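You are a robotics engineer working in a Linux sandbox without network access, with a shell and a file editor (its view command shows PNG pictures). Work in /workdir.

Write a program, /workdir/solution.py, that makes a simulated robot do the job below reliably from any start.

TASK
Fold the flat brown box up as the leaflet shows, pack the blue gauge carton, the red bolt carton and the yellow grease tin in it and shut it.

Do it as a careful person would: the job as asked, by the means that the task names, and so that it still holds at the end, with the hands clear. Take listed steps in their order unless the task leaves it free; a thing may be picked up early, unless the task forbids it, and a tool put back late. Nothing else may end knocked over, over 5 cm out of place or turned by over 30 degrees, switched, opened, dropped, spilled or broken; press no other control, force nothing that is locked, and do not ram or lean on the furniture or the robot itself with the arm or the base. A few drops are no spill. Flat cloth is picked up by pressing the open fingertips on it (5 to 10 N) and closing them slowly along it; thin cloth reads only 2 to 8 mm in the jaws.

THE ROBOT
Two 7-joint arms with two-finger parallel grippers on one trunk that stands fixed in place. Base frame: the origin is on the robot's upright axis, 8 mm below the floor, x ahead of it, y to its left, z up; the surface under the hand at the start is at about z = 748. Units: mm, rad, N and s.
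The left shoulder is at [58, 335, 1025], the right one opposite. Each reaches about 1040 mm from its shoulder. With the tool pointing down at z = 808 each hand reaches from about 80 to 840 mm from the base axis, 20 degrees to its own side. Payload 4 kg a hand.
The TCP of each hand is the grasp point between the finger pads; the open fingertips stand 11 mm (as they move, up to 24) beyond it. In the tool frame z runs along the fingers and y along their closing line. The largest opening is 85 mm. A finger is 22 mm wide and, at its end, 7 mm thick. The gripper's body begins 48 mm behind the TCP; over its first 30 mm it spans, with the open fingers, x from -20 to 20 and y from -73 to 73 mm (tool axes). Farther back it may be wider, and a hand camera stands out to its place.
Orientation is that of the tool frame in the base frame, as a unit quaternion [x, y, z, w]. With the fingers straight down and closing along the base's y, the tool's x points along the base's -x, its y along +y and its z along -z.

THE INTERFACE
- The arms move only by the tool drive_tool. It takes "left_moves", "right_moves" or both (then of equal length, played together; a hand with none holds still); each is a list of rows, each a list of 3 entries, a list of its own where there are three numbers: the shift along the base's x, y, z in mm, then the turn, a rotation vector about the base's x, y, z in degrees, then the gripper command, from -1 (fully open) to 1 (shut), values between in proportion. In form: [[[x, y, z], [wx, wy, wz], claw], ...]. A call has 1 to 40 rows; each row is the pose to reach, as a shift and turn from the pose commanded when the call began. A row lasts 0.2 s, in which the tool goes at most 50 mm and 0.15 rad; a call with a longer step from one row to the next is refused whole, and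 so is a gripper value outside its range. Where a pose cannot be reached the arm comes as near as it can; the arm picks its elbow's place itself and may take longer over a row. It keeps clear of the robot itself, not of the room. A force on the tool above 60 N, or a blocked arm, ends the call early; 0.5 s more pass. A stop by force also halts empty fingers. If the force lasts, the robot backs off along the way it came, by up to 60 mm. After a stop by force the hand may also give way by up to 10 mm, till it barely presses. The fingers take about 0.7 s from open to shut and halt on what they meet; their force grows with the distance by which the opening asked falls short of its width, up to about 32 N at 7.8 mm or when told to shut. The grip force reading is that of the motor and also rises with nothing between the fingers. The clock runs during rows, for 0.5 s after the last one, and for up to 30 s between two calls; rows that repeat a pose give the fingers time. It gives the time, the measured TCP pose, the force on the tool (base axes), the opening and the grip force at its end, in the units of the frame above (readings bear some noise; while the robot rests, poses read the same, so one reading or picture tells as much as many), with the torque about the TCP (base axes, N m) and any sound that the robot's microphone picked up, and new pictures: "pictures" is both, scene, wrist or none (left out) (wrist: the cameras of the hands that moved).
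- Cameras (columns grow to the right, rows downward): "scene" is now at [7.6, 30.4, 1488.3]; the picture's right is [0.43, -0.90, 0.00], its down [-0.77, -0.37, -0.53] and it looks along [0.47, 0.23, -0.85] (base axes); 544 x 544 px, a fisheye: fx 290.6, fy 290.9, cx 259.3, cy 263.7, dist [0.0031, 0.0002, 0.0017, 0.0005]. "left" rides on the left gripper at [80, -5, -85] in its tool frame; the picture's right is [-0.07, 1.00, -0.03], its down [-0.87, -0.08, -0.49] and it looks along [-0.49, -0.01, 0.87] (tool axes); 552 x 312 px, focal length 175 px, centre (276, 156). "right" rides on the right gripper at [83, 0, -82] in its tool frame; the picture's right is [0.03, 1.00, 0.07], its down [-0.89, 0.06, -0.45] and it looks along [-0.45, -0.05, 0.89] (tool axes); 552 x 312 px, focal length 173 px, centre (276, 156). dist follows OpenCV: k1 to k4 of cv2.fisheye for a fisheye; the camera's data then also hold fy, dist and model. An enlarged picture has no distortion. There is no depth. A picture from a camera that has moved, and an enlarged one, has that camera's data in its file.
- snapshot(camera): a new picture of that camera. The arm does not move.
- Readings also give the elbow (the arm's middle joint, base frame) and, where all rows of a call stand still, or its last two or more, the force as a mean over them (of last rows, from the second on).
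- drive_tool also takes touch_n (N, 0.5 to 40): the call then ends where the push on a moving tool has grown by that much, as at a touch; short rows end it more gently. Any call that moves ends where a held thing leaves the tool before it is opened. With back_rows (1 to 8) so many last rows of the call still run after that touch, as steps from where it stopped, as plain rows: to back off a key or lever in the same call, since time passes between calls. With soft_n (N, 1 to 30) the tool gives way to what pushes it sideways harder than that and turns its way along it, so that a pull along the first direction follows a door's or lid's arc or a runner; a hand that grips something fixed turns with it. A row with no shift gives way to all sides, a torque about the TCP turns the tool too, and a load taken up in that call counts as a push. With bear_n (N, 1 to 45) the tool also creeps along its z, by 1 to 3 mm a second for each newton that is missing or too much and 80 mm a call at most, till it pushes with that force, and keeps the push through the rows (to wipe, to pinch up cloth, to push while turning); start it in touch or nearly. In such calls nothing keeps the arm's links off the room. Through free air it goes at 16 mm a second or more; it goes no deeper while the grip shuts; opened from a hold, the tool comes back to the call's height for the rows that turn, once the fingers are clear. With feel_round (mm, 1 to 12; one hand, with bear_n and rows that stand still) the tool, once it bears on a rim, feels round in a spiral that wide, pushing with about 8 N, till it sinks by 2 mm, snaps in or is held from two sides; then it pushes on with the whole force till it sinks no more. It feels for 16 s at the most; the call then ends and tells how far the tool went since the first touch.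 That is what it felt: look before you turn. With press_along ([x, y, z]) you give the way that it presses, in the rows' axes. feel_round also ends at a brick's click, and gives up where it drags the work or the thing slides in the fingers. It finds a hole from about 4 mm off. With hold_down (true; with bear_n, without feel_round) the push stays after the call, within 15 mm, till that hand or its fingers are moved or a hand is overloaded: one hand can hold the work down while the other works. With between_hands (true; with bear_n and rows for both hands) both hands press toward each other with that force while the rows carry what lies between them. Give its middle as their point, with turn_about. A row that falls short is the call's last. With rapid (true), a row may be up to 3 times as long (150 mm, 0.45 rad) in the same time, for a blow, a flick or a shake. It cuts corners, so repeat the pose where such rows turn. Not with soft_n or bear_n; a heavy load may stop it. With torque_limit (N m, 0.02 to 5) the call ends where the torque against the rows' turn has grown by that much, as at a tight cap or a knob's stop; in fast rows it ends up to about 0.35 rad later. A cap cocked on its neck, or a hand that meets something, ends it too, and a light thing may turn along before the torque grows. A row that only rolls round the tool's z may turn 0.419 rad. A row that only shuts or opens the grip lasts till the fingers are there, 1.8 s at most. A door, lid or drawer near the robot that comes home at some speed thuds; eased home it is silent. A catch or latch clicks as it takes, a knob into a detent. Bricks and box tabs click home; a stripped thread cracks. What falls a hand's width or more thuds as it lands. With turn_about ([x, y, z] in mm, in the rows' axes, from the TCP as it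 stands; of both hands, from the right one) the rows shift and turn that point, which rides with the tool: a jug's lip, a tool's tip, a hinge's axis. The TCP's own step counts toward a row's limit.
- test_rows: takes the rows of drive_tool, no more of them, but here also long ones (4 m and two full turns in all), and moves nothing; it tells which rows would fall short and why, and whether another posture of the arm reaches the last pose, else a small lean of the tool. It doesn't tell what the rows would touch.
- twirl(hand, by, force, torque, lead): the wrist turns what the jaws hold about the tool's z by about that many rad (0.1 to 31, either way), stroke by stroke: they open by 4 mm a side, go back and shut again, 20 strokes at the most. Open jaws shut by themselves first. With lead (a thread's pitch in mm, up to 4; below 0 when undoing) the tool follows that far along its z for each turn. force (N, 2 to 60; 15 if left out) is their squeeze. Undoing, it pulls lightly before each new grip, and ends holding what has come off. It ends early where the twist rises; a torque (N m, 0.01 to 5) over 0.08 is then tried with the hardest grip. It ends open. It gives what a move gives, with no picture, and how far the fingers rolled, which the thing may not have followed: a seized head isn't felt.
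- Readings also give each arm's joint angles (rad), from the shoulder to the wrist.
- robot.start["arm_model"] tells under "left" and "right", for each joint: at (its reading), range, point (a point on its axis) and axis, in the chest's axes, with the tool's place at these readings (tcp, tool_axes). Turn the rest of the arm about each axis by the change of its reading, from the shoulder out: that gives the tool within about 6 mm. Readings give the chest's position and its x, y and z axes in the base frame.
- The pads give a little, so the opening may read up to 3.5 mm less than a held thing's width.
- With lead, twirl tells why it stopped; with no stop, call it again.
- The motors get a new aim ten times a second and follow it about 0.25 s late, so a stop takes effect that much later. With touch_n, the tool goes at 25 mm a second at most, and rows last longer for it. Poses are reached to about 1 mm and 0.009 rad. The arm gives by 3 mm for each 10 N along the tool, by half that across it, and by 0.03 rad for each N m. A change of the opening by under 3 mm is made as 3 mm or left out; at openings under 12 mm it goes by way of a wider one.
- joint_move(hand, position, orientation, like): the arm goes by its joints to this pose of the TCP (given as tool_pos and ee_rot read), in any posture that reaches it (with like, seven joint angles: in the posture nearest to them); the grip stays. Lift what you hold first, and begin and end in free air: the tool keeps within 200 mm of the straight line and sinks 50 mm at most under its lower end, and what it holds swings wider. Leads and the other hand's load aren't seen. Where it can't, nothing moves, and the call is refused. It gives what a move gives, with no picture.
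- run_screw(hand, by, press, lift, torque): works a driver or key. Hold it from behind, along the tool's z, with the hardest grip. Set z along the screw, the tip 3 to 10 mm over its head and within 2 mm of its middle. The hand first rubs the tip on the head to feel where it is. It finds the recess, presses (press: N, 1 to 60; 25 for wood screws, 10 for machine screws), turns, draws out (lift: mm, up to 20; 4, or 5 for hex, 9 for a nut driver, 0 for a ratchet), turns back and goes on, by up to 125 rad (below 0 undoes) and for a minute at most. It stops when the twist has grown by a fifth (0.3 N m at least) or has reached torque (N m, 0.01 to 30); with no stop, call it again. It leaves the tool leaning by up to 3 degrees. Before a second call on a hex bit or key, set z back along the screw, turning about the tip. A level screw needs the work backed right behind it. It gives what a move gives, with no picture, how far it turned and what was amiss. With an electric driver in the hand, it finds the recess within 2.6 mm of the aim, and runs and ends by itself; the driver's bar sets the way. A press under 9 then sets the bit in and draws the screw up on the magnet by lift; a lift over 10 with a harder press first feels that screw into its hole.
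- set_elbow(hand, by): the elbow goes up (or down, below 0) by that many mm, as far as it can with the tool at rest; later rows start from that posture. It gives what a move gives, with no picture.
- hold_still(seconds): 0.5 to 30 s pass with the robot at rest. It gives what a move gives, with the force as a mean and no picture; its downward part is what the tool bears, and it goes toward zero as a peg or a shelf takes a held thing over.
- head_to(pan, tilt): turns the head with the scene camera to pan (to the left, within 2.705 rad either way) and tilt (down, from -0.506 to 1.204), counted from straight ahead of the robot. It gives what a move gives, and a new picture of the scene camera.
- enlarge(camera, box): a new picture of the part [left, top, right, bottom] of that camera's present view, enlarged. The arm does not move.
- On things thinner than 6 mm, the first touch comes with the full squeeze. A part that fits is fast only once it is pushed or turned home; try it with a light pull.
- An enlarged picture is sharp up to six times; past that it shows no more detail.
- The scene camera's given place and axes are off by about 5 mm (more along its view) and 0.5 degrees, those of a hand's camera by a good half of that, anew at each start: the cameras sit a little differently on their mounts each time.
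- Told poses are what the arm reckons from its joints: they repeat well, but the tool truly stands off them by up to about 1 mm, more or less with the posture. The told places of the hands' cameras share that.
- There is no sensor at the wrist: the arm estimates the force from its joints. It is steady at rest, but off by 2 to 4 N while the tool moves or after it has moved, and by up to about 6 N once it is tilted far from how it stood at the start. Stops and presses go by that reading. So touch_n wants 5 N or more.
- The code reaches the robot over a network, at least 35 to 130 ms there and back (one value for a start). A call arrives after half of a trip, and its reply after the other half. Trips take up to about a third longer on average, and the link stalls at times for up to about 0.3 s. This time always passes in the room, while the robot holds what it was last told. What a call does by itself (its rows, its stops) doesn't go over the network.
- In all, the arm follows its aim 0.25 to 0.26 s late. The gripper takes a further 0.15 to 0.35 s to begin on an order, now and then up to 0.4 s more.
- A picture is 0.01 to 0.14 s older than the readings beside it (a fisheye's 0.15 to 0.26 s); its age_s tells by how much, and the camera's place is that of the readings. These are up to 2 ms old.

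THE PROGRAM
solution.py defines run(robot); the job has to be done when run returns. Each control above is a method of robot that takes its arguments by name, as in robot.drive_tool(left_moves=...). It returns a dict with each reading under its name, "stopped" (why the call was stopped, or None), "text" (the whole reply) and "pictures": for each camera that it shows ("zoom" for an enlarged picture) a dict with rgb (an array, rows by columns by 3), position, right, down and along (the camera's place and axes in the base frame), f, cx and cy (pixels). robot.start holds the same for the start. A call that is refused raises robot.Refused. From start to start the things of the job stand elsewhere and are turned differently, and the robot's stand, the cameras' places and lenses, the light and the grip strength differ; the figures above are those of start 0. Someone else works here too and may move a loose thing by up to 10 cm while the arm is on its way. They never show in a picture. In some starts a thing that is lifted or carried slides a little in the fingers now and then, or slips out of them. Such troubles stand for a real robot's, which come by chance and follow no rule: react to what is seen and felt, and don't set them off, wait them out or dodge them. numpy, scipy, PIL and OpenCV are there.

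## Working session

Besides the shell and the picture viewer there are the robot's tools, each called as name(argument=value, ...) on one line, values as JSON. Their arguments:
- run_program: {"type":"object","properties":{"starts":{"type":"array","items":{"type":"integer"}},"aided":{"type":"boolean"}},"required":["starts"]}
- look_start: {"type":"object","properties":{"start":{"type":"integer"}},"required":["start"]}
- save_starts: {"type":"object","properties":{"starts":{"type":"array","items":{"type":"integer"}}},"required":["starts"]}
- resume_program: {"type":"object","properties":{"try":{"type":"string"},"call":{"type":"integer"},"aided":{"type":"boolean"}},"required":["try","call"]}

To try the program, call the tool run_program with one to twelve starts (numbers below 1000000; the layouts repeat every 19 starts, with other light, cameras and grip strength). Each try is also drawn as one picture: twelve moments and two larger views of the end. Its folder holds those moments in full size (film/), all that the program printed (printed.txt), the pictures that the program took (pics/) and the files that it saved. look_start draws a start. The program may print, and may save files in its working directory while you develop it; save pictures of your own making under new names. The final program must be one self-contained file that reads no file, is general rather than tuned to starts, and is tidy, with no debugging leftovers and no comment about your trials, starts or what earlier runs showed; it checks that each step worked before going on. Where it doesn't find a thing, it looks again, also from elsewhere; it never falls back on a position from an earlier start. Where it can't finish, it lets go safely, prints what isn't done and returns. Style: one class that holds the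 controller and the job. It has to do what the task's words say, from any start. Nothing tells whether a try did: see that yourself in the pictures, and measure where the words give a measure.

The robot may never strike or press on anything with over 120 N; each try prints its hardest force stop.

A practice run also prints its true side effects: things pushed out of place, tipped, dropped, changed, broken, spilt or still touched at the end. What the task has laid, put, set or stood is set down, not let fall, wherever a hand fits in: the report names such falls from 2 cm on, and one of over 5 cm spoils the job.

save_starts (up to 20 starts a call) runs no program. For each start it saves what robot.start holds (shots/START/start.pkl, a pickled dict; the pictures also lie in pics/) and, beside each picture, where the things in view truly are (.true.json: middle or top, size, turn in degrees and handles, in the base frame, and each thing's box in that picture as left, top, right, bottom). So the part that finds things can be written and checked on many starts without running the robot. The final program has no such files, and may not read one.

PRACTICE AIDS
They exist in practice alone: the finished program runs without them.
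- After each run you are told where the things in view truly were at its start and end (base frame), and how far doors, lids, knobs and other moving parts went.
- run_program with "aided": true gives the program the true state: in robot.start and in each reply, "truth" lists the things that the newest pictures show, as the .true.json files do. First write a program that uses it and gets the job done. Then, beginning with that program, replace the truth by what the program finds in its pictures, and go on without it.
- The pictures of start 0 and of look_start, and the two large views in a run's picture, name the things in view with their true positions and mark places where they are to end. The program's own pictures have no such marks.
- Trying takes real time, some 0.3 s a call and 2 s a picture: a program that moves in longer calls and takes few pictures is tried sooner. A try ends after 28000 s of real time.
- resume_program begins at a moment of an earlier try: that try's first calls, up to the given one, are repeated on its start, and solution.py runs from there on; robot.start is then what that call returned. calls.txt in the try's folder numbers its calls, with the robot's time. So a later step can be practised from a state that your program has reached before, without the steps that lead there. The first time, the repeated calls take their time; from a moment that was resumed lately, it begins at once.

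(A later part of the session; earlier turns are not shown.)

```bash
cd /workdir && cat src/p3_fold.py
```

```text
    # ------------------------------------------------------------------ getting ready

    def ensure(self, what, action, done, tries=3):
        """Does an action, again if need be, until it runs through and a check shows that it has worked."""
        for attempt in range(tries):
            trouble = None
            try:
                action(attempt)
            except RuntimeError as error:
                trouble = error
            if done() and not trouble:
                return
            print(f"{what}: {trouble or 'not yet done'}")
            if self.holder and self.reading[f"{self.holder}_ft_force"][2] < 20:
                self.bear_down()
        raise RuntimeError(f"could not {what}")

    def find_blank(self):
        self.park_both()
        for sideways in (0, 300, -300):
            middle = WORK_AREA + (0, sideways, 0)
            self.scene = self.call("head_to", pan=float(np.arctan2(middle[1], middle[0])), tilt=0.98)["pictures"]["scene"]
            view = self.look(middle, 150)
            guesses = self.search_box(view, middle, (240, 320), np.arange(0, 360, 4))[:3]
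            pose, match = max((self.fit_pose(view, guess) for guess in guesses), key=lambda fit: fit[1])
            if match > 0.18:
                self.pose = pose
                self.pose = self.fit_pose(self.look(), pose, (0, 1, 2, 3))[0]
                if np.cos(np.radians(pose[3])) < 0:
                    self.mirror, self.lid_hand, self.front_hand = -1.0, "right", "left"
                return view
        raise RuntimeError("the flat box is not to be seen")

    def feel_bench(self, hand):
        self.fly(hand, ((0, 0, 35), attitude(0), 0), 190)
        if not self.move(hand, [((0, 0, -30), attitude(0), 0)], 12, touch_n=6):
            raise RuntimeError("the blank was not felt")
        sight = self.pose[:3] - self.scene["position"]
        self.pose[:3] += sight / sight[2] * (self.tip(hand)[2] - BOARD + 0.4)

    def lay_out(self):
        """Takes the blank by its near side and slides it to where both hands can work on it."""
        goal = self.choose_place(self.find_blank())
        end = -1 if self.mirror * wrap(self.pose[3], 180) > 0 else 1
        hand, holder = (self.lid_hand, self.front_hand)[::end]
        self.feel_bench(hand)
        self.calibrate(hand)
        goal[2] = self.pose[2]

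        def slide(attempt):
            self.hold_loose(holder, -25 * end, attitude(0, 40, -90 * end))
            self.pinch(hand, self.pry(hand, "near side", (-SIDE_X, 30 * end), 180, 90 * end, WALL, attempt), WALL, 82, 70)
            if not self.has_board(hand):
                raise RuntimeError("the side is not between the fingers")
            self.park(holder)
            swing, pivot = self.mirror * wrap(goal[3] - self.pose[3]), np.array([0, 60, 0])
            shift = self.to_box(self.to_base(pivot, goal)) - pivot
            point, rotation, _ = self.here(hand)
            self.move(hand, [(pivot + part * shift + turn(part * swing) @ (point - pivot), turn(part * swing) @ rotation, 0)
                             for part in np.linspace(0, 1, 16)], 25, touch_n=20)
            self.pose = goal.copy()
            self.hold(holder, -25 * end, attitude(0, 40, -90 * end))
            self.move(hand, [self.here(hand, opening=60)] * 5)

        def arrived():
            self.park_both()
            self.fit_fold(self.track(), "near side")
            return np.linalg.norm((self.pose - goal)[:2]) < 15 and abs(wrap(self.pose[3] - goal[3])) < 5

        self.ensure("slide the blank into place", slide, arrived, 4)
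        self.calibrate(holder)

    def calibrate(self, hand):
        """Sets the cameras right on the blank: a hand camera's error cancels between opposite views."""
        fits = {}

        def look(_):
            for azimuth in (0, 180):
                self.fly(hand, ((0, 50, 190), attitude(azimuth), 85), 190)
                fits[azimuth] = self.fit_pose(self.look_from(hand), self.pose, (0, 1, 2, 3))[0], self.measured(hand)[1]
            self.park(hand)

        self.ensure("measure the blank", look, self.lies_still)
        self.pose[[0, 1, 3]] = (fits[0][0] + fits[180][0])[[0, 1, 3]] / 2
        self.hand_error[hand] += fits[0][1].T @ (self.pose - fits[0][0])[:3]
        self.scene_error = np.eye(3), np.zeros(3)
        view = self.look()
        guess = self.search_box(view, self.pose[:3], (40, 40), [self.pose[3]])[0]
        seen = self.fit_pose(view, guess, (0, 1, 2, 3))[0]
        rotation = turn(self.pose[3] - seen[3])
        self.scene_error = rotation, self.pose[:3] - rotation @ seen[:3]

    # ------------------------------------------------------------------ folding

    @staticmethod
    def across(crease, outward, azimuth):
        """A maker of waypoints in the upright plane across a crease.

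        It takes a point as (outward from the crease, up), the wrist's outward lean and the opening.
        The outer finger's pad is put at that point, or else the place so far inward from that pad.
        """
        def at(point, lean, opening, inward=0.0):
            out, up = np.asarray(point) - polar(opening / 2 - inward, -lean)
            return np.append(crease + polar(out, outward), up), attitude(azimuth, lean, outward), opening
        return at

    def pry(self, hand, name, crease, outward, azimuth, length, attempt):
        """Lifts a flat panel by pressing a pad on its cut edge, so that it stays a finger's way open.

        A first, firm lift leaves the edge just off the bench, where the pad then takes it easily.
        Returns the waypoint maker for the crease as it was felt.
        """
        at = seen = self.across(np.array(crease, float), outward, azimuth)
        if self.folds[name] > 18:
            self.fly(hand, at((length + 12, 25), 3.5, 85))
            return at

        def arc(squeeze, angle):
            return at(polar(length, angle) + (-squeeze, level), 3.5, 85)

        self.fly(hand, at((length - 20, 25), 3.5, 85))
        self.move(hand, [at((length + 10, 20), 3.5, 85)], 80)
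        for squeeze, top in ((11 + 3 * attempt, 33), (6, 55)):
            self.move(hand, [at((length + 8, 3), 3.5, 85)], 50)
            self.touch(hand, [at((length + 8, -4), 3.5, 85)], 5)
            level = np.clip((self.tip(hand) - at((0, 0), 3.5, 85)[0])[2] - 0.5, -2.5, 1)
            if not self.touch(hand, [arc(-6, 0), arc(18, 0)]):
                raise RuntimeError("the panel's edge was not felt")
            error = (self.tip(hand) - seen((length, 0), 3.5, 85)[0])[:2] @ polar(1, outward)
            at = self.across(crease + polar(np.clip(error, -12, 3), outward), outward, azimuth)
            self.move(hand, [arc(squeeze, angle) for angle in [0, 0, *range(0, top, 5)] + [top] * 6], 25)
            self.move(hand, [arc(left, part * top) for left, part in ((4, 0.9), (0, 0.73), (-5, 0.5), (-10, 0.45))], 50)
        return at

    def push_over(self, hand, at, length, angle, lean, opening, lap=10):
        """Gets a pad behind a panel that stands open, lapping its edge, and pushes it to an angle."""
        low = 3 + lean / 8

        def pushing(to):
            edge = polar(length, to) + polar(BOARD / 2, to - 90) + (0, BOARD / 2)
            out, up = edge - polar(lap, max(to, 90 - lean))
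            return at((out, max(up, low)), lean, opening)

        self.move(hand, [at((length + 11, low), lean, opening)] * 3 + [at((length - 3, low), lean, opening)], 50)
        self.move(hand, [pushing(to) for to in [*range(32, angle, 8), angle]], 40)
        return pushing

    def pinch(self, hand, at, length, angle, opening):
        """Takes a panel that stands open between the fingers, at an angle to the bench."""
        self.push_over(hand, at, length, angle, 90 - angle, opening, 20)
        self.move(hand, [at(polar(length - 20, angle) + (0, BOARD / 2), 90 - angle, 0)] * 5, 25)

    def has_board(self, hand):
        return 1.5 < self.reading[f"{hand}_gripper_width"] < 5

    def crease(self, hand, at, length, angle, lean, opening, seconds):
        """Folds a panel that stands open over to an angle, holds it there and lets it spring back."""
        pushing = self.push_over(hand, at, length, angle, lean, opening)
        if seconds:
            self.wait(seconds)
        self.move(hand, [pushing(to) for to in range(angle - 25, int(0.4 * angle), -15)]
                  + [at((85 - 0.4 * angle, 80), 5, opening)], 100)

    def fold_panel(self, name, crease, outward, length, angle):
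        """Folds a side or wing far enough over that it springs back to about upright."""
        hand = self.lid_hand

        def fold(attempt):
            self.crease(hand, self.pry(hand, name, crease, outward, 90, length, attempt), length, angle, 5, 70, 15)

        self.ensure(f"fold the {name}", fold, lambda: self.is_folded(name, hand), 4)

    def is_folded(self, name, hand):
        self.park(hand)
        return self.fit_fold(self.track(), name) >= 68

    def fold_ear(self, side, end):
        """Sweeps an ear inward with the shut fingers, past square."""
        hand, name = self.lid_hand if end == "back" else self.front_hand, f"{side} {end} ear"

        def sweep(_):
            way = [((SIDES[side] * (86 - 42 * sin + 15 * cos), ENDS[end] * (EAR_Y + 42 * cos + 13 * sin), 24), attitude(0), 0)
                   for cos, sin in (polar(1, angle) for angle in range(-20, 141, 10))]
            self.fly(hand, way[0], 80)
            self.move(hand, way, 60)
            self.wait(5)
            self.move(hand, way[:7:-2], 100)

        self.ensure(f"fold the {name} in", sweep, lambda: self.is_folded(name, hand))

    def raise_sides(self):
        self.hold_loose(self.front_hand, -25, attitude(0, 40, -90))
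        for side, sign in SIDES.items():
            self.fold_panel(f"{side} side", (sign * SIDE_X, 30), 90 - 90 * sign, WALL, 146)

    def fold_ears(self):
        for side in SIDES:
            self.fold_ear(side, "back")
        self.park(self.front_hand)
        self.track()
        self.hold_loose(self.lid_hand, 50, attitude(0, 30, 90))
        for side in SIDES:
            self.fold_ear(side, "front")

    def curl_front(self, attempt):
        """Creases the front wall's foot, then its top, holding the narrow rim and the inner wall flat in the jaws."""
        hand, foot = self.front_hand, np.array([-WALL - RIM, BOARD / 2])
        at = self.pry(hand, "front wall", (0, INNER_Y), -90, 0, INNER, attempt)

        def pushing(front):
            edge = polar(WALL, front) + polar(RIM, front + 8) + polar(INNER, front + 22) + polar(BOARD / 2, front - 68)
            return at(foot + edge - polar(12, max(front + 22, 65)), 25, 42)

        def holding(front, top, opening=0, clear=3.5):
            return at(foot + polar(WALL, front) + polar(clear, front + top), 90 - front - top, opening, opening / 2)

        self.move(hand, [at((INNER + 12, 6), 25, 42)] * 3 + [at((INNER - 6, 6), 25, 42)], 50)
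        self.move(hand, [pushing(front) for front in (*range(6, 91, 12), *range(78, 29, -12))], 50)
        at = self.across(np.array([0, INNER_Y]), -90, 0)
        self.move(hand, [holding(42, 10, 42)] + [holding(42, 10)] * 5, 40)
        if not self.has_board(hand):
            raise RuntimeError("the inner wall is not between the fingers")
        self.move(hand, [holding(42 - 27 * part, 10 + 96 * part) for part in np.linspace(0, 1, 16)], 25)
        self.wait(8)
        self.move(hand, [holding(24, 84), holding(33, 62)] + [holding(33, 62, 30)] * 4 + [holding(33, 62, 30, 70)], 50)
        self.folds.update({"front wall": 31, "wall top": 51})

    def roll_front(self):
        """The outer finger stands the front wall up while the inner one rolls the rest over the ears."""
        hand, at = self.front_hand, self.across(np.array([50, -END_Y]), -90, 0)
        way = [at((out, up), lean, opening) for out, up, lean, opening in (
            (100, 22, 40, 50), (60, 30, 40, 50), (25, 33, 40, 50), (12, 36, 40, 50), (3, 38, 40, 50), (3, 26, 40, 50), (3, 26, 30, 45),
            (3, 26, 20, 41), (3, 25, 10, 37), (3, 24, 0, 32), (2, 17, 0, 22), (1.5, 14, 0, 14))]
        self.fly(hand, way[0])
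        self.move(hand, way[:3], 40)
        for waypoint in way[3:]:
            self.move(hand, [waypoint], 20)
        for height in (16, 10, 16, 10, 16):
            self.move(hand, [at((8.6, height), 0, 24)] * 3 + [at((1.6, height), 0, 9.3)] * 12, 30)
            if 8 < self.reading[f"{hand}_gripper_width"] < 10.6:
                return
        raise RuntimeError("the inner wall does not lie against the front wall")

    def lock_front(self):
        """While the front hand keeps the double wall together, the other presses its tabs home."""
        hand, rotation = self.lid_hand, attitude(90, 24, 120)
        self.release_hold()
        self.fly(hand, ((-60, 70, 90), rotation, 0), 90)
        self.move(hand, [((-60, -67, 66), rotation, 0)])
        self.touch(hand, [((-60, -67, 44), rotation, 0)])
        for depth in (6, 4, 3, 3):
            self.move(hand, [self.here(hand, (0, 0, -depth))], 10)
            if self.sounds.count("click") >= 2:
                break
        self.move(hand, [((-60, -67, 66), rotation, 0), ((-60, 70, 90), rotation, 0)])

    def fold_front(self):
        def fold(attempt):
            if not self.holder:
                self.hold_loose(self.lid_hand, 50, attitude(0, 30, 90))
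            view = self.track()
            if attempt and not self.folds["inner wall"]:
                self.fit_fold(view, "front wall", "wall top")
            if self.folds["wall top"] < 48:
                self.curl_front(attempt)
            self.folds.update({"front wall": 80, "wall top": 65, "inner wall": 90})
            self.roll_front()
            self.lock_front()

        def locked():
            self.set_jaws(self.front_hand, 30, 30)
            self.park_both()
            clicked = self.sounds.count("click") >= 2
            if clicked:
                self.folds.update({name: 90 for name in PANELS if "front" in name or "side" in name})
                self.folds.update({"wall top": 82, "inner wall": 98})
            view = self.track()
            return clicked and self.fit_fold(view, "front wall") > 78

        self.sounds = []
        self.ensure("lock the front wall", fold, locked, 4)
        self.folds["front wall"] = 90

    @staticmethod
    def by_flap(back, lid, flap, opening=0):
        """The hand on the flap, with the back wall and the lid at these folds and the flap at that slope."""
        out, up = polar(WALL, back) + polar(LID, back + lid) + polar(FLAP - 20, flap)
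        return (0, END_Y + out, up + BOARD / 2), attitude(0, 90 - flap, 90), opening

    def raise_back(self):
        """Pulls the back wall up by the flap, then lays the lid down again, which tips the tray up."""
        hand = self.lid_hand

        def take_flap(attempt):
            self.pinch(hand, self.pry(hand, "flap", (0, FLAP_Y), 90, 0, FLAP, attempt), FLAP, 60, 25)

        self.park(hand)
        self.track()
        self.hold_loose(self.front_hand, 10, attitude(-90, 27, -90))
        self.ensure("take the lid by its flap", take_flap, lambda: self.has_board(hand), 4)
        self.move(hand, [self.by_flap(back, min(back, 15), max(60, back + 12)) for back in range(0, 91, 6)], 80)
        self.wait(8)
        self.move(hand, [self.by_flap(back, max(0, back - 66) / 2, max(60, back + 12)) for back in range(84, 47, -6)], 80)
        self.release_hold()
        self.move(self.front_hand, [self.here(self.front_hand, shift) for shift in ((0, -10, 40), (0, -70, 140))])
        self.move(hand, [self.by_flap(back, 0, 60) for back in range(42, -1, -6)], 80)
        if not self.has_board(hand):
            raise RuntimeError("the flap slipped out of the fingers")
        self.folds.update({"back wall": 35, "lid": 7, "flap": 45})
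        self.lying = "lid"

    def fold_lid_parts(self):
        """The flap is creased only lightly: its spring is what keeps the lid shut."""
        hand, holder, at = self.lid_hand, self.front_hand, self.across(np.array([0, FLAP_Y]), 90, 0)

        def take_flap(_):
            self.fly(hand, at(polar(FLAP + 15, 58), 28, 36, 18))
            self.move(hand, [at(polar(FLAP - 17, 58), 28, 36, 18)] + [self.by_flap(0, 0, 60)] * 5, 40)

        self.hold(holder, 150, attitude(0, 30, -90), 170)
        self.move(hand, [self.here(hand, opening=20)])
        self.crease(hand, at, FLAP, 100, 15, 40, 0)
        self.park(hand)
        self.track()
        for side, sign in SIDES.items():
            self.fold_panel(f"{side} wing", (sign * WING_X, 205), 90 - 90 * sign, WING, 162)
        self.ensure("take the lid by its flap", take_flap, lambda: self.has_board(hand))
        self.park(holder)
        self.move(hand, [self.by_flap(back, 0, max(60, back + 50)) for back in range(0, 41, 5)]
                  + [self.by_flap(40, 0, 90, 36)] * 4, 50)
        self.lying = "floor"
        self.park(hand)
```

```bash
cd /workdir && cat src/p4_pack.py
```

```text
    # ------------------------------------------------------------------ packing

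    def views_of_bench(self):
        """One view after another: from the scene camera, then from the hands, which see behind the lid."""
        for shift, half in (((60, 0, 0), 130), ((80, 220, 0), 100), ((80, -220, 0), 100)):
            yield self.look(WORK_AREA + shift, half)
        for hand, y, azimuth in ((self.lid_hand, 190, 90), (self.lid_hand, 60, 90), (self.front_hand, -120, -90)):
            self.fly(hand, ((120, y, 190), attitude(azimuth), 85), 190)
            view = self.look_from(hand)
            self.park(hand)
            yield view

    def survey(self):
        """Where the articles lie that are not yet packed."""
        wanted, found = [name for name in ARTICLES if name not in self.packed], {}
        for view in self.views_of_bench():
            seen = {name: self.find_article(view, name) for name in wanted}
            found = {**{name: article for name, article in seen.items() if article}, **found}
            if len(found) == len(wanted):
                break
        return found

    def obstacles(self, articles):
        """Points (base frame) along the edges of the box's panels and of these articles' tops."""
        outlines = [self.to_base(corners) for corners in self.panels(self.folds).values()]
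        for name, article in articles.items():
            corners = [(-1, -1), (1, -1), (1, 1), (-1, 1)]
            if name.endswith("tin"):
                corners = [polar(1, angle) for angle in range(0, 360, 45)]
            top = [(x * article["length"] / 2, y * article["width"] / 2, ARTICLE_HEIGHT) for x, y in corners]
            outlines.append(article["middle"] + top @ turn(article["heading"]).T)
        return np.concatenate([np.linspace(outline, np.roll(outline, 1, 0), 8).reshape(-1, 3) for outline in outlines])

    @staticmethod
    def room(points, tip, rotation, opening):
        """How far the fingers, knuckles, body and camera of a hand keep from the points."""
        parts = np.array([[(0, 0, -22), (11, opening / 2 + 13, 23)], [(0, 0, -80), (20, 73, 30)],
                          [(-8, 0, -215), (47, 45, 115)], [(50, 0, -106), (50, 45, 19)]])
        return (np.abs(((points - tip) @ rotation)[:, None] - parts[:, 0]) - parts[:, 1]).max(2).min()

    def plan_grip(self, name, articles):
        """The best way to take an article: (cost, hand, azimuth in the base frame, lean, width)."""
        article, options = articles[name], []
        obstacles = self.obstacles({key: other for key, other in articles.items() if key != name})
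        is_round, tip = name.endswith("tin"), article["middle"] + (0, 0, 9)
        for twist, lean in product(range(0, 360, 15 if is_round else 90), (10, 17, 24, 31, 38)):
            azimuth = twist if is_round else article["heading"] + twist
            lengthwise = not is_round and twist % 180 == 90
            width = article["length" if lengthwise else "width"]
            rotation = attitude(azimuth, lean, azimuth + 180)
            room = self.room(obstacles, tip, rotation, min(width + 15, 85))
            for hand, shoulder in SHOULDERS.items():
                stretch = np.linalg.norm(tip - 310 * rotation[:, 2] - shoulder)
                wound = abs(wrap(azimuth - heading(tip - shoulder)))
                if stretch < 722:
                    cost = (stretch / 150 + lean / 12 + wound / 150 + 4 * (lengthwise or lean > 25)
                            + max(0, 10 - room) / 3 + 20 * (room < 0))
                    options.append((cost, hand, azimuth, lean, width))
        return min(options, default=None)

    def grip_gently(self, hand, width, force):
        """Closes a little farther each time until the pads just hold: a full grip crushes a carton."""
        before = 0
        for opening in np.arange(min(width + 5, 81), width - 6, -0.3):
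            self.set_jaws(hand, opening + 4, opening)
            if self.reading[f"{hand}_gripper_force"] + before > 2 * force:
                return
            before = self.reading[f"{hand}_gripper_force"]
        raise RuntimeError("the fingers closed on nothing")

    def set_jaws(self, hand, *openings):
        rows = [[[0, 0, 0], [0, 0, 0], float(max(1 - opening / 42.5, -1))] for opening in openings for _ in range(3)]
        self.call("drive_tool", **{f"{hand}_moves": rows})
        self.opening[hand] = min(openings[-1], 85)

    def pick_up(self, name, articles):
        """Checks the article's place from just above it, then grips it. Returns the grip."""
        for _ in range(4):
            grip = self.plan_grip(name, articles)
            if not grip:
                raise RuntimeError(f"the {name} is out of reach")
            _, hand, azimuth, lean, width = grip
            self.park("left" if hand == "right" else "right")
            rotation = self.waypoint((self.pose[:3], attitude(azimuth, lean, azimuth + 180)), 0)[1]
            before, opening = articles[name], min(width + 15, 85)
            above = self.to_box(before["middle"]) + (0, 0, 50)
            self.fly(hand, (above - 110 * rotation[:, 2], rotation, 85), 180 if self.tip(hand)[2] > 100 else 70)
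            self.move(hand, [(above, rotation, 85)] * 2)
            articles[name] = article = self.find_article(self.look_from(hand), name)
            if not article:
                raise RuntimeError(f"the {name} is not where it was")
            turned = 0 if name.endswith("tin") else wrap(article["heading"] - before["heading"], 180)
            if np.linalg.norm(article["middle"] - before["middle"]) < 10 and abs(turned) < 8:
                break
        else:
            raise RuntimeError(f"the {name} does not stay in place")
        width = article["length" if width > before["width"] else "width"]
        rotation, place = turn(self.mirror * turned) @ rotation, self.to_box(article["middle"])
        self.move(hand, [(place + (0, 0, 34), rotation, opening)] * 3, 60)
        low = 5 + 11 * np.sin(np.radians(lean))
        if self.move(hand, [(place + (0, 0, low), rotation, opening)], 15, touch_n=6) and self.tip(hand)[2] > low + 4:
            raise RuntimeError("a finger came down on something")
        self.grip_gently(hand, width, 2.0 if name in self.gripped else 1.15)
        self.gripped.append(name)
        if name.endswith("tin"):
            self.set_jaws(hand, *[self.opening[hand] - 3.2] * 2)
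        return hand, lean > 25 or width > article["width"]

    def set_down(self, hand, height):
        """Lowers the held article until it stands, lets go and lifts the hand."""
        place, rotation, opening = self.here(hand)
        if not self.move(hand, [((*place[:2], height + 8), rotation, opening)], 25, touch_n=6):
            self.touch(hand, [((*place[:2], height - 1.5), rotation, opening)], 5)
        self.load = None
        self.set_jaws(hand, self.reading[f"{hand}_gripper_width"] + 6.5)
        self.move(hand, [self.here(hand, (0, 0, 55))], 80)

    def free_spot(self, name, articles):
        """A bare place beside the tray's far wall, for taking an article anew."""
        others = [self.to_box(articles[key]["middle"])[:2] for key in articles if key != name]
        spots = [np.array([x, y]) for x in (145, 170, 195) for y in range(-120, 121, 20)]
        return max(spots, key=lambda spot: min([np.linalg.norm(spot - other) for other in others] + [105])
                   - 0.3 * spot[0] - 0.02 * np.linalg.norm(spot - self.to_box(articles[name]["middle"])[:2]))

    def pack_article(self, name, articles):
        hand, awkward = self.pick_up(name, articles)
        start, rotation, opening = self.here(hand)
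        self.load = hand, start[2]
        self.move(hand, [self.here(hand, (0, 0, 25))], 40)
        if awkward:
            spot = self.free_spot(name, articles)
            radial = heading(spot - self.to_box(SHOULDERS[hand])[:2])
            long_side = heading(self.axes().T @ np.append(polar(1, articles[name]["heading"]), 0))
            rotation = turn(np.clip(wrap(radial - long_side, 180), -50, 50)) @ rotation
            self.fly(hand, ((*spot, start[2] + 27), rotation, opening), start[2] + 27)
            self.set_down(hand, start[2])
            return
        *slot, azimuth = SLOTS[name]
        rotation = turn(azimuth - heading(rotation[:, 0])) @ rotation
        height = start[2] + 58
        if start[1] > 60:  # round the open lid
            self.fly(hand, ((np.sign(start[0]) * 175, 30, height), self.here(hand)[1], opening), height)
        self.fly(hand, ((*slot, height), rotation, opening), height)
        self.set_down(hand, start[2] + BOARD)

    def in_tray(self, view, name):
        """Whether the article's colour shows on the tray's floor, clear of where the lid's parts go."""
        weights, threshold, (length, width) = ARTICLES[name]
        floor = self.plane((0, 5, BOARD + ARTICLE_HEIGHT), (70, 60), 2)
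        coloured = self.sample(view, view["tone"], self.to_base(floor))[..., :2] @ weights > threshold
        return 4 * coloured.sum() > 0.4 * length * width

    def pack(self):
        for _ in range(12):
            self.park_both()
            view = self.track()
            self.packed = [name for name in ARTICLES if self.in_tray(view, name)]
            if len(self.packed) == len(ARTICLES):
                return
            articles = self.survey()
            grips = {name: self.plan_grip(name, articles) for name in ARTICLES if name in articles}
            ready = sorted((name for name in grips if grips[name]), key=lambda name: grips[name][0] > 20)
            if not ready:
                continue
            try:
                self.pack_article(ready[0], articles)
            except RuntimeError as trouble:
                print(f"pack the {ready[0]}: {trouble}")
        raise RuntimeError("not in the box: " + ", ".join(name for name in ARTICLES if name not in self.packed))

    # ------------------------------------------------------------------ shutting

    def astride_lid(self, slope, gap=0):
        """The open lid hand with one pad on the lid and the other as a stop behind the back wall."""
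        point = polar(70, slope) + polar(BOARD / 2, slope - 90) + (0, WALL + BOARD / 2)
        lean = np.degrees(np.arccos((BOARD / 2 + gap - point[0]) / 80))
        return self.across(np.array([0, END_Y]), 90, 0)(point, lean, 80, 80)

    def swing_lid(self):
        """Brings the lid over until its wings are inside, while the front hand holds the tray by its rim."""
        hand, helper = self.lid_hand, self.front_hand
        front, back = self.across(np.array([0, -END_Y]), -90, 0), self.across(np.array([0, END_Y]), 90, 0)

        def pushing(radius, slope, opening):
            standoff = BOARD / 2 + max(0, 7 * np.sin(np.radians(slope - 130)))
            return back(polar(radius, slope) + polar(standoff, slope - 90) + (0, WALL + BOARD / 2), 50, opening, opening + 7)

        self.fly(helper, front((-6, 56), 45, 22, 22))
        if not self.touch(helper, [front((-6, 42), 45, 22, 22)], 5) or not self.lies_still():
            raise RuntimeError("the tray is not where it was")
        self.move(helper, [self.here(helper, (0, 0, -6))], 10)
        self.fly(hand, back((200, 70), 50, 0, 7), 190)
        self.move(hand, [back(polar(160, angle), 50, 0, 7) for angle in range(25, 76, 10)] + [pushing(85, 90, 0)], 80)
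        self.move(hand, [pushing(75, 105, 30), pushing(75, 120, 60), pushing(76, 132, 80), pushing(77, 142, 80),
                         self.astride_lid(147, 3)], 30)

    def tuck_flap(self):
        """The front hand bends the flap in behind the front wall while the lid comes down."""
        hand, helper = self.lid_hand, self.front_hand
        front = self.across(np.array([0, -END_Y]), -90, 0)

        def on_flap(slope, flap, radius):
            y, z = polar(LID, slope) + polar(radius, slope + flap) + polar(BOARD / 2, slope + flap - 90)
            return front((-(2 * END_Y + 4 + y), z + WALL + BOARD / 2), 45, 22, 29)  # the back wall yields 4 mm

        self.move(helper, [front((-3, 58), 45, 22, 22), front((35, 70), 45, 22, 29), front((35, 100), 45, 22, 29)], 60)
        self.move(hand, [self.astride_lid(153, 1), self.astride_lid(159)], 25)
        self.move(helper, [on_flap(159, flap, 28) for flap in (25, 40, 55, 70, 85, 98)], 25)
        for asked, *finger in ((165, 163, 101, 28), (169, 165, 101, 25), (171, 166, 100, 22), (173, 168, 96, 18)):
            self.drive({hand: [self.astride_lid(asked)], helper: [on_flap(*finger)]}, 25)
        self.move(helper, [front((60, 90), 45, 22, 29)], 80)
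        self.move(hand, [self.astride_lid(177, 2)] + [self.astride_lid(182, 3)] * 10, 15)
        self.move(hand, [self.astride_lid(175, 6), self.astride_lid(160, 10)], 30)

    def shut(self):
        def close(_):
            self.swing_lid()
            self.tuck_flap()

        def stays_shut():
            self.park_both()
            self.wait(3)
            if self.fit_fold(self.look(), "lid", "back wall") + self.folds["back wall"] > 150:
                self.folds.update({"back wall": 88, "lid": 92, "flap": 88})
            return 174 <= self.fit_fold(self.track(), "lid") + self.folds["back wall"] <= 186

        self.ensure("shut the lid", close, stays_shut)

    # ------------------------------------------------------------------ the job

    def run(self):
        steps = [
            ("lay the blank out", self.lay_out),
            ("raise the sides", self.raise_sides),
            ("fold the ears in", self.fold_ears),
            ("roll and lock the front wall", self.fold_front),
            ("raise the back wall", self.raise_back),
            ("fold the lid's flap and wings", self.fold_lid_parts),
            ("pack the articles", self.pack),
            ("shut the lid", self.shut),
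        ]
        for index, (_, step) in enumerate(steps):
            try:
                step()
            except (RuntimeError, self.robot.Refused) as trouble:
                print(f"Gave up: {trouble}. Not done: {', '.join(name for name, _ in steps[index:])}.")
                with suppress(RuntimeError, self.robot.Refused):
                    self.park_both()
                return
        print("The box is folded, packed and shut.")


def run(robot):
    BoxPacker(robot).run()
```

```bash
cd /workdir && cat src/p2_see.py; cat dev.py; cat mk.sh; cat ed.py
```

```text
    # ------------------------------------------------------------------ pictures

    @staticmethod
    def project(view, points):
        """Array column and row at which a picture shows points of the base frame."""
        offset = points - view["position"]
        x, y, z = (offset @ np.array(view[axis]) for axis in ("right", "down", "along"))
        if view.get("model") == "fisheye":
            radius = np.maximum(np.hypot(x, y), 1e-9)
            angle = np.arctan2(radius, z)
            scale = angle * np.polyval([*view["dist"][::-1], 1], angle ** 2) / radius
        else:
            scale = 1 / np.maximum(z, 1.0)
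        return np.stack([view["cx"] + view["f"] * x * scale, view["cy"] + view["f"] * y * scale], -1) - 0.5

    def sample(self, view, layer, points):
        """Values of one of a view's layers at points of the base frame."""
        pixels = self.project(view, points).astype(np.float32)
        if pixels.ndim == 2:
            return cv2.remap(layer, pixels[None], None, cv2.INTER_LINEAR)[0]
        return cv2.remap(layer, pixels, None, cv2.INTER_LINEAR)

    @staticmethod
    def plane(middle, half, step):
        """A level grid of points; its rows run along the base's x, its columns along y."""
        x, y = np.mgrid[-half[0]:half[0] + step / 2:step, -half[1]:half[1] + step / 2:step]
        return np.stack([x, y, np.zeros_like(x)], -1) + middle

    def study(self, picture):
        """A view: the picture with its colours against the bench's, its board and its edges."""
        view = dict(picture, position=np.array(picture["position"], float))
        red, green, blue = cv2.split(np.log(cv2.GaussianBlur(np.float32(picture["rgb"]), (0, 0), 0.7) + 6))
        tone = cv2.merge([red - green, green - blue, green])
        pale = cv2.resize(tone, None, fx=0.125, fy=0.125, interpolation=cv2.INTER_AREA).reshape(-1, 3)
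        pale = pale[(pale[:, 2] > np.percentile(pale[:, 2], 85) - 0.5) & (np.abs(pale[:, 1] - 0.14) < 0.3)]
        if len(pale):  # the bench is the least red of the pale things in view
            tone -= np.median(pale[pale[:, 0] <= np.percentile(pale[:, 0], 35)], 0)
        view["tone"] = tone
        warmth = tone[..., 0] + tone[..., 1]
        view["board"] = np.clip((warmth - 0.1) / 0.16, 0, 1) * (tone[..., 0] < 0.5) * (tone[..., 1] < 0.55)
        view["bench"] = np.float32((warmth < 0.14) & (np.abs(tone[..., 0] - tone[..., 1]) < 0.09) & (tone[..., 2] > -0.6))
        close = cv2.dilate(view["board"], np.ones((7, 7)))
        tensor = 0
        for layer in (green, warmth):
            gx, gy = (cv2.Sobel(layer, -1, *order, scale=1 / 8) for order in ((1, 0), (0, 1)))
            tensor = tensor + cv2.merge([gx * gx, 2 * gx * gy, gy * gy])
        tensor *= (close / (tensor[..., 0] + tensor[..., 2] + 0.06 ** 2))[..., None]
        view["edges"] = {blur: cv2.GaussianBlur(tensor, (0, 0), blur) for blur in (4, 1.3)}
        return view

    def look(self, point=None, half=85):
        """An enlarged view from the scene camera round a point of the base frame, or of the box."""
        point = self.to_base((0, 55, 20)) if point is None else point
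        u, v = np.clip(self.project(self.scene, point), half, self.scene["rgb"].shape[0] - half)
        box = [int(edge) for edge in (u - half, v - half, u + half, v + half)]
        picture = self.call("enlarge", camera="scene", box=box)["pictures"]["zoom"]
        rotation, shift = self.scene_error
        data = {key: rotation @ picture[key] for key in ("position", "right", "down", "along")}
        return self.study({**picture, **data, "position": data["position"] + shift})

    def look_from(self, hand):
        picture = self.call("snapshot", camera=hand)["pictures"][hand]
        return self.study({**picture, "position": picture["position"] + self.measured(hand)[1] @ self.hand_error[hand]})

    # ------------------------------------------------------------------ seeing the box

    def axes(self, yaw=None):
        """The box frame's axes; it is left-handed where the lid lies to the robot's right."""
        return turn(self.pose[3] if yaw is None else yaw) @ np.diag([self.mirror, 1.0, 1.0])

    def to_base(self, points, pose=None):
        pose = self.pose if pose is None else pose
        return np.asarray(points, float) @ self.axes(pose[3]).T + pose[:3]

    def to_box(self, points):
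        return (points - self.pose[:3]) @ self.axes()

    def panels(self, folds):
        """Outlines of the panels' middle planes in the box frame, at the given fold angles."""
        frames = {None: np.eye(4)}
        for name, (parent, outline) in PANELS.items():
            crease = outline[1] - outline[0]
            axis = np.append(crease / np.linalg.norm(crease), 0)
            axis *= np.sign(np.cross(axis, np.append(outline[2] - outline[1], 0))[2])
            hinge = np.eye(4)
            hinge[:3, :3] = turn(folds[name], axis)
            hinge[:3, 3] = (np.eye(3) - hinge[:3, :3]) @ np.append(outline[0], BOARD / 2)
            frames[name] = frames[parent] @ hinge
        level = np.linalg.inv(frames[self.lying])
        return {name: np.array([(x, y, BOARD / 2, 1) for x, y in outline]) @ (level @ frames[name])[:3].T
                for name, (_, outline) in PANELS.items()}

    def unhidden(self, view, panels, points):
        """Which points of the box frame no panel hides from the camera."""
        rays = self.to_box(view["position"]) - points
        rays /= np.linalg.norm(rays, axis=1, keepdims=True)
        seen = np.ones(len(points), bool)
        for corners in panels.values():
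            along = corners[1] - corners[0]
            normal = np.cross(along, corners[2] - corners[1])
            frame = np.array([v / np.linalg.norm(v) for v in (along, np.cross(normal, along), normal)])
            start, step, flat = (points - corners[0]) @ frame.T, rays @ frame.T, (corners - corners[0]) @ frame.T
            distance = -start[:, 2] / (step[:, 2] + 1e-9)
            hit = (start + distance[:, None] * step)[:, :2]
            seen &= ~((distance > BOARD) & (hit > flat.min(0)[:2]).all(1) & (hit < flat.max(0)[:2]).all(1))
        return seen

    def edge_pieces(self, view, folds, names):
        """Both ends of short pieces of the named panels' edges that the camera can see."""
        panels, pieces = self.panels(folds), []
        for name in names:
            for a, b in zip(panels[name][1:], np.roll(panels[name], -1, 0)[1:]):
                line = np.linspace(a, b, int(np.linalg.norm(b - a) / 4) + 2)
                pieces.append(np.stack([line[:-1], line[1:]], 1))
        pieces = np.concatenate(pieces)
        return pieces[self.unhidden(view, panels, pieces.mean(1))]

    def edge_support(self, view, pieces, pose, blur=1.3):
        """For each piece, from 0 to 1, how clearly the picture has an edge along it."""
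        if not len(pieces):
            return np.zeros(0)
        ends = self.to_base(pieces, pose)
        dx, dy = np.diff(self.project(view, ends), axis=1)[:, 0].T
        across = np.stack([dy * dy, -dx * dy, dx * dx], 1) / (dx * dx + dy * dy + 0.3)[:, None]
        return (self.sample(view, view["edges"][blur], ends.mean(1)) * across).sum(1)

    def fit_pose(self, view, pose, free=(0, 1, 3)):
        """The pose near the given one whose edges match the view best, and how well they do."""
        pieces = self.edge_pieces(view, self.folds, PANELS)
        sight = pose[:3] - view["position"]
        steps = np.array([(1, 0, 0, 0), (0, 1, 0, 0), (*(sight / 250), 0), (0, 0, 0, 0.3)])[list(free)]
        moves = (np.indices([3] * len(free)).reshape(len(free), -1).T - 1) @ steps
        for blur, size in ((4, 4), (4, 1.5), (1.3, 1), (1.3, 0.25)):
            for _ in range(12):
                scores = [self.edge_support(view, pieces, pose + size * move, blur).mean() for move in moves]
                if max(scores) <= scores[len(moves) // 2]:
                    break
                pose = pose + size * moves[np.argmax(scores)]
        return pose, max(scores)

    def search_box(self, view, middle, reach, yaws):
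        """Poses within reach of the middle at which the box's silhouette fits the board's colour."""
        step, half, found = 4, 340, []
        board = self.sample(view, view["board"], self.plane(middle, np.add(reach, half), step))
        eye = view["position"] - middle
        outlines = self.panels(self.folds).values()
        for yaw in yaws:
            shape = np.zeros((2 * half // step + 1,) * 2, np.float32)
            for corners in outlines:
                corners = corners @ self.axes(yaw).T
                corners = eye + (corners - eye) * (eye[2] / (eye[2] - corners[:, 2:]))
                cv2.fillConvexPoly(shape, np.int32((corners[:, 1::-1] + half) / step + 0.5), 1)
            inside = cv2.erode(shape, np.ones((3, 3)))
            outside = cv2.dilate(shape, np.ones((9, 9))) - shape
            score = cv2.matchTemplate(board, inside / inside.sum() - outside / outside.sum(), cv2.TM_CCORR)
            shift = np.array(np.unravel_index(score.argmax(), score.shape)) * step - reach
            found.append((score.max(), np.array([*(middle + (*shift, 0)), yaw])))
        return [pose for _, pose in sorted(found, key=lambda entry: -entry[0])]

    def track(self):
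        """Looks where the box is now, in case it slid or was moved, and returns the view."""
        view = self.look()
        rival = self.search_box(view, self.pose[:3], (120, 120), self.pose[3] + np.arange(-40, 41, 4))[0]
        (pose, match), (other, other_match) = self.fit_pose(view, self.pose), self.fit_pose(view, rival)
        self.pose = other if other_match > 1.1 * match else pose
        return view

    def lies_still(self):
        before = self.pose.copy()
        self.track()
        return np.abs(self.pose - before).max() < 4

    def agreement(self, view, folds):
        """How much of the view's edges and board the box explains at these fold angles."""
        pieces = self.edge_pieces(view, folds, PANELS)
        pixel_size = np.linalg.norm(self.pose[:3] - view["position"]) / view["f"]
        places = self.project(view, self.to_base(pieces.mean(1))) * pixel_size
        crowding = np.clip(1 - cdist(places, places) / 6, 0, None).sum(1) / 6
        edges = ((self.edge_support(view, pieces, self.pose) - 0.12) / crowding).sum()
        shape = np.zeros(view["board"].shape, np.uint8)
        for corners in self.panels(folds).values():
            cv2.fillConvexPoly(shape, np.int32(self.project(view, self.to_base(corners)) + 0.5), 1)
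        return edges + 0.04 * pixel_size ** 2 * (view["board"][shape > 0] - view["bench"][shape > 0]).sum()

    def fit_fold(self, view, *names):
        """Measures the named panels' fold angles, keeps them and returns the first."""
        def best(choices):
            return max(({**self.folds, **dict(zip(names, angles))} for angles in product(*choices)),
                       key=lambda folds: self.agreement(view, folds))

        step = len(names)
        rough = best([range(0, 113, 4 * step)] * len(names))
        self.folds = best([range(max(rough[name] - 3 * step, 0), rough[name] + 4 * step, step) for name in names])
        return self.folds[names[0]]

    # ------------------------------------------------------------------ seeing the bench

    def find_article(self, view, name, level=0.0):
        """Middle (base frame), length, width and heading of an article that stands at that level."""
        weights, threshold, size = ARTICLES[name]
        colour = view["tone"][..., :2] @ np.float32(weights) * (view["tone"][..., 2] > -2.2)
        mask = cv2.morphologyEx(np.uint8(colour > threshold), cv2.MORPH_OPEN, np.ones((2, 2)))
        gap = 2 * int(5 * view["f"] / np.linalg.norm(self.pose[:3] - view["position"])) + 1
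        mask = cv2.morphologyEx(mask, cv2.MORPH_CLOSE, np.ones((gap, gap)))
        lowest = 14 if name.endswith("tin") else 2  # only the tin's lid is coloured
        found = []
        for contour in cv2.findContours(mask, cv2.RETR_EXTERNAL, cv2.CHAIN_APPROX_SIMPLE)[0]:
            if cv2.contourArea(contour) < 60 or contour.min() < 2 or (contour >= np.flip(mask.shape) - 2).any():
                continue
            pixels = (cv2.convexHull(contour)[:, 0] - (view["cx"], view["cy"])) / view["f"]
            rays = pixels @ np.array([view["right"], view["down"]]) + view["along"]
            top, foot = (np.float32(view["position"] + rays / rays[:, 2:] * (z - view["position"][2]))[:, :2].copy()
                         for z in self.pose[2] + level + np.array([ARTICLE_HEIGHT, lowest]))
            area, footprint = cv2.intersectConvexConvex(top, foot)
            if area > 0.45 * size[0] * size[1]:
                middle, sides, angle = cv2.minAreaRect(footprint)
                misfit = np.abs(np.log(np.sort(sides)[::-1] / size)).max()
                found.append((misfit, {"middle": np.array([*middle, self.pose[2] + level]), "length": max(sides),
                                       "width": min(sides), "heading": angle + 90 * (sides[1] > sides[0])}))
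        misfit, article = min(found, key=lambda entry: entry[0], default=(1, None))
        return article if misfit < 0.25 else None

    def choose_place(self, view):
        """The pose for the flat blank that suits the arms and leaves the fingers room round it."""
        step, half = 4, np.array([440, 600])
        grid = self.plane((*WORK_AREA[:2], self.pose[2]), half, step)
        tone = cv2.medianBlur(self.sample(view, view["tone"], grid), 3)
        count, patches = cv2.connectedComponents(np.uint8(self.sample(view, view["bench"], grid) > 0.6), connectivity=4)
        brightness = np.bincount(patches.ravel(), tone[..., 2].ravel(), count) / np.bincount(patches.ravel(), None, count)
        bare = np.uint8((brightness > -0.3)[patches] & (patches > 0))  # the room's floor is darker
        for corners in self.panels(self.folds).values():
            cv2.fillConvexPoly(bare, np.int32((self.to_base(corners) - grid[0, 0])[:, 1::-1] / step + 0.5), 1)
        bare = cv2.morphologyEx(bare, cv2.MORPH_CLOSE, np.ones((9, 9)))  # bridges painted lines
        things = np.uint8(np.any([tone[..., :2] @ weights > limit for weights, limit, _ in ARTICLES.values()], 0))
        things = cv2.morphologyEx(things, cv2.MORPH_CLOSE, np.ones((3, 3)))
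        things = cv2.morphologyEx(things, cv2.MORPH_OPEN, cv2.getStructuringElement(cv2.MORPH_ELLIPSE, (9, 9)))
        crowded = np.clip(1 - cv2.distanceTransform(1 - things, cv2.DIST_L2, 3) * step / 25, 0, 1)
        unsupported = np.clip(1 - cv2.distanceTransform(bare, cv2.DIST_L2, 3) * step / 25, 0, 1)
        unsupported *= np.where(tone[..., 0] + tone[..., 1] > 0.25, 0.3, 1)  # wood beside the bench

        blank = np.concatenate([np.linspace(outline, np.roll(outline, 1, 0), 3, endpoint=False).reshape(-1, 2)
                                for _, outline in PANELS.values()])
        fingertips = [(0, -185), (0, 300)] + [(s * x, y) for s in (1, -1) for x, y in ((143, 25), (130, 205))]
        hands = fingertips + [(0, y) for y in (-210, -235, -255, 325, 345)]
        x, y = np.mgrid[380:600:8, -160:161:8].reshape(2, -1)
        square = self.pose[3] - wrap(self.pose[3], 180)
        options = []
        for slant in range(-16, 17, 4):
            def placed(points):
                return np.array(points) @ self.axes(square + slant)[:2, :2].T + np.stack([x, y], 1)[:, None]

            def under(layer, points):
                cells = np.clip(np.int32((placed(points) - grid[0, 0, :2]) / step + 0.5), 0, np.array(layer.shape) - 1)
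                return layer[cells[..., 0], cells[..., 1]]

            stretch = np.linalg.norm(placed([(-113, 205), (126, 30)]) - SHOULDERS[self.lid_hand][:2], axis=2)
            cost = (3 * under(crowded, blank).max(1) + 2 * under(crowded, hands).sum(1)
                    + 10 * under(unsupported, blank).mean(1) + 2 * under(unsupported, fingertips).sum(1)
                    + np.abs(stretch - np.clip(stretch, 255, 705)).sum(1) / 8
                    + ((x - 450) / 110) ** 2 + ((y + 10 * self.mirror) / 130) ** 2 + (slant / 18) ** 2)
            options.append((cost.min(), x[cost.argmin()], y[cost.argmin()], self.pose[2], square + slant))
        return np.array(min(options)[1:])



# ---------------------------------------------------------------- development wrapper
import pickle, sys, traceback
SHORT={'left side':'Ls','right side':'Rs','left front ear':'LFe','right front ear':'RFe','left back ear':'LBe','right back ear':'RBe','front wall':'F','wall top':'T','inner wall':'I','back wall':'B','lid':'Lid','left lid wing':'Lw','right lid wing':'Rw','lid flap':'Fl'}
def log(*a):
    with open('log.txt','a') as f: f.write(' '.join(map(str,a)).replace(', ',',')+'\n')
def print(*a): log('!',*a)
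r1=lambda v: np.round(np.array(v,float),1).tolist()
def caller():
    f=sys._getframe(2)
    while f.f_code.co_name in('move','drive','touch','call','<lambda>'): f=f.f_back
    return f.f_code.co_name
class Dev(BoxPacker):
    n=0; T={}; old={}; seen=[]
    def call(s,control,**a):
        if s.n>750: raise ValueError('call cap')
        r=super().call(control,**a); s.n+=1
        s.now={t['name']:t for t in r.get('truth',[])}; s.T.update(s.now)
        x=[l for l in r['text'].split('\n') if l and not l.startswith(('left_','right_','left joints','right joints','clock','chest','head','picture','stops so')) and 'times; it' not in l and 'as was asked' not in l and control not in('enlarge','snapshot') and 'bear_n' not in a]
        if x: log('! TXT',s.n,caller(),' '.join(x)[:220])
        return r
    def ang(s):
        b=s.now.get('flat brown box')
        new={v:f"{s.now['flat brown box '+k]['now']:.0f}".replace('-0','0') for k,v in SHORT.items() if 'flat brown box '+k in s.now}
        if b: new['box']=f"{b['centre']},{b['yaw']},{b['tilt']}".replace('.0','')
        out=' '.join(f'{k}={v}' for k,v in new.items() if s.old.get(k,'0')!=v); s.old.update(new); return out
    def drive(s,ways,speed,**o):
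        try: return super().drive(ways,speed,**o)
        finally:
            h=list(ways)[0]; F=lambda h:np.round(s.axes().T@s.reading[h+'_ft_force']).astype(int).tolist()
            log(' ',s.n,caller(),h[0],r1(s.tip(h)),'F',F(h),F('left' if h=='right' else 'right'),'w',s.reading[h+'_gripper_width'],s.reading[h+'_gripper_force'] if s.load else '',s.ang(),'STOP' if s.reading['stopped'] else '',np.degrees(s.reading[h+'_joint angles']).astype(int).tolist() if caller()=='fly' else '')
    def set_jaws(s,h,*w):
        super().set_jaws(h,*w); log(' ',s.n,'jaws',round(w[-1],2),s.reading[h+'_gripper_width'],s.reading[h+'_gripper_force'])
    def err(s,tag):
        b=s.now.get('flat brown box')
        if b and s.lying=='floor': log('*',s.n,tag,r1(s.pose[:3]+[0,0,1.5]-b['centre']),r1(wrap(s.pose[3]-b['yaw'])))
        else: log('*',s.n,tag,'at',r1(s.pose))
    def track(s):
        v=super().track(); s.err('track'); return v
    def calibrate(s,h):
        super().calibrate(h); s.err('calib'); log('  hand',{h:r1(e) for h,e in s.hand_error.items()})
    def fit_pose(s,v,p,free=(0,1,3)):
        q,m=super().fit_pose(v,p,free); log('  fit',r1(q),round(float(m),2)); return q,m
    def fit_fold(s,v,name,*more):
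        a=super().fit_fold(v,name,*more); more and log('* also',[s.folds[m] for m in more]); far,near=('right','left') if s.mirror>0 else ('left','right')
        log('*',s.n,'fold',name,a,s.now.get('flat brown box '+name.replace('far',far).replace('near',near),{}).get('now')); return a
    def find_article(s,v,name,level=0.):
        a=super().find_article(v,name,level); t=s.now.get(name)
        if a and t: log('*',s.n,name.split()[0],r1((a['middle']-t['centre'])[:2]),r1([a['length']-t['size'][0],a['width']-t['size'][1]]),'' if 'tin' in name else r1(wrap(a['heading']-t['yaw'],180)))
        else: log('*',s.n,name.split()[0],a and {k:r1(x) for k,x in a.items()})
        return a
    def choose_place(s,v):
        g=super().choose_place(v); log('* goal',r1(g),'from',r1(s.pose)); return g
    def pick_up(s,name,articles):
        g=s.plan_grip(name,articles); log('* grip',name,g and (g[1],r1([g[0],*g[2:]]))); return super().pick_up(name,articles)
    def state(s):
        return {k:v for k,v in s.__dict__.items() if k not in('robot','reading','now')}|{'scene':s.scene and {**s.scene,'rgb':np.zeros((544,1))}}
STEPS=['lay_out','raise_sides','fold_ears','fold_front','raise_back','fold_lid_parts','pack','shut']
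def staged(name):
    def f(s):
        if STEPS.index(name)<STEPS.index(FIRST) or STEPS.index(name)>STEPS.index(LAST): return
        log('#',name,'call',s.n,'t',s.reading['clock']); open(f'state_{name}.txt','w').write(pickle.dumps(s.state()).hex()); getattr(BoxPacker,name)(s)
    return f
for _n in STEPS: setattr(Dev,_n,staged(_n))
def run(robot):
    d=Dev(robot)
    if STATE: d.__dict__.update(pickle.loads(bytes.fromhex(STATE)))
    try: exp(d) if 'exp' in globals() else d.run()
    except Exception: log('! CRASH',traceback.format_exc()[-900:])
    log('# end',d.n,d.reading['clock'],' '.join(f'{k}={v}' for k,v in d.old.items()))
#!/bin/bash
# mk.sh final | mk.sh [last] | mk.sh RUN first [last]
cat src/p*.py > solution.py
if [ "$1" != final ]; then
  cat dev.py >> solution.py
  if [[ "$1" =~ ^[0-9] ]]; then d=$(ls -d runs/$1* | head -1); echo "FIRST='$2'; LAST='${3:-shut}'; STATE='$(cat $d/state_$2.txt)'" >> solution.py; grep "^# $2" $d/log.txt
  else echo "FIRST='lay_out'; LAST='${1:-shut}'; STATE=None" >> solution.py; fi
  [ -n "$EXP" ] && cat $EXP >> solution.py
fi
python3 -m py_compile solution.py
import glob
def rep(old,new,count=1):
    hits=[p for p in sorted(glob.glob('src/p*.py'))+['dev.py'] if old in open(p).read()]
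    assert len(hits)==1,(hits,old)
    t=open(hits[0]).read(); assert count==0 or t.count(old)==count,(t.count(old),old)
    open(hits[0],'w').write(t.replace(old,new))
def fn(name,new):
    "replace a whole method"
    import re
    for p in sorted(glob.glob('src/p*.py')):
        t=open(p).read(); m=re.search(r'(    @staticmethod\n)?    def '+name+r'\(',t)
        if m:
            e=re.search(r'\n\n(    (def |@|# ---)|\ndef )',t[m.end():]); end=m.end()+e.start()+1 if e else len(t.rstrip('\n'))+1
            open(p,'w').write(t[:m.start()]+new.strip('\n')+'\n'+t[end:] if new.strip() else t[:m.start()]+t[end+1:]); return
    raise KeyError(name)
```

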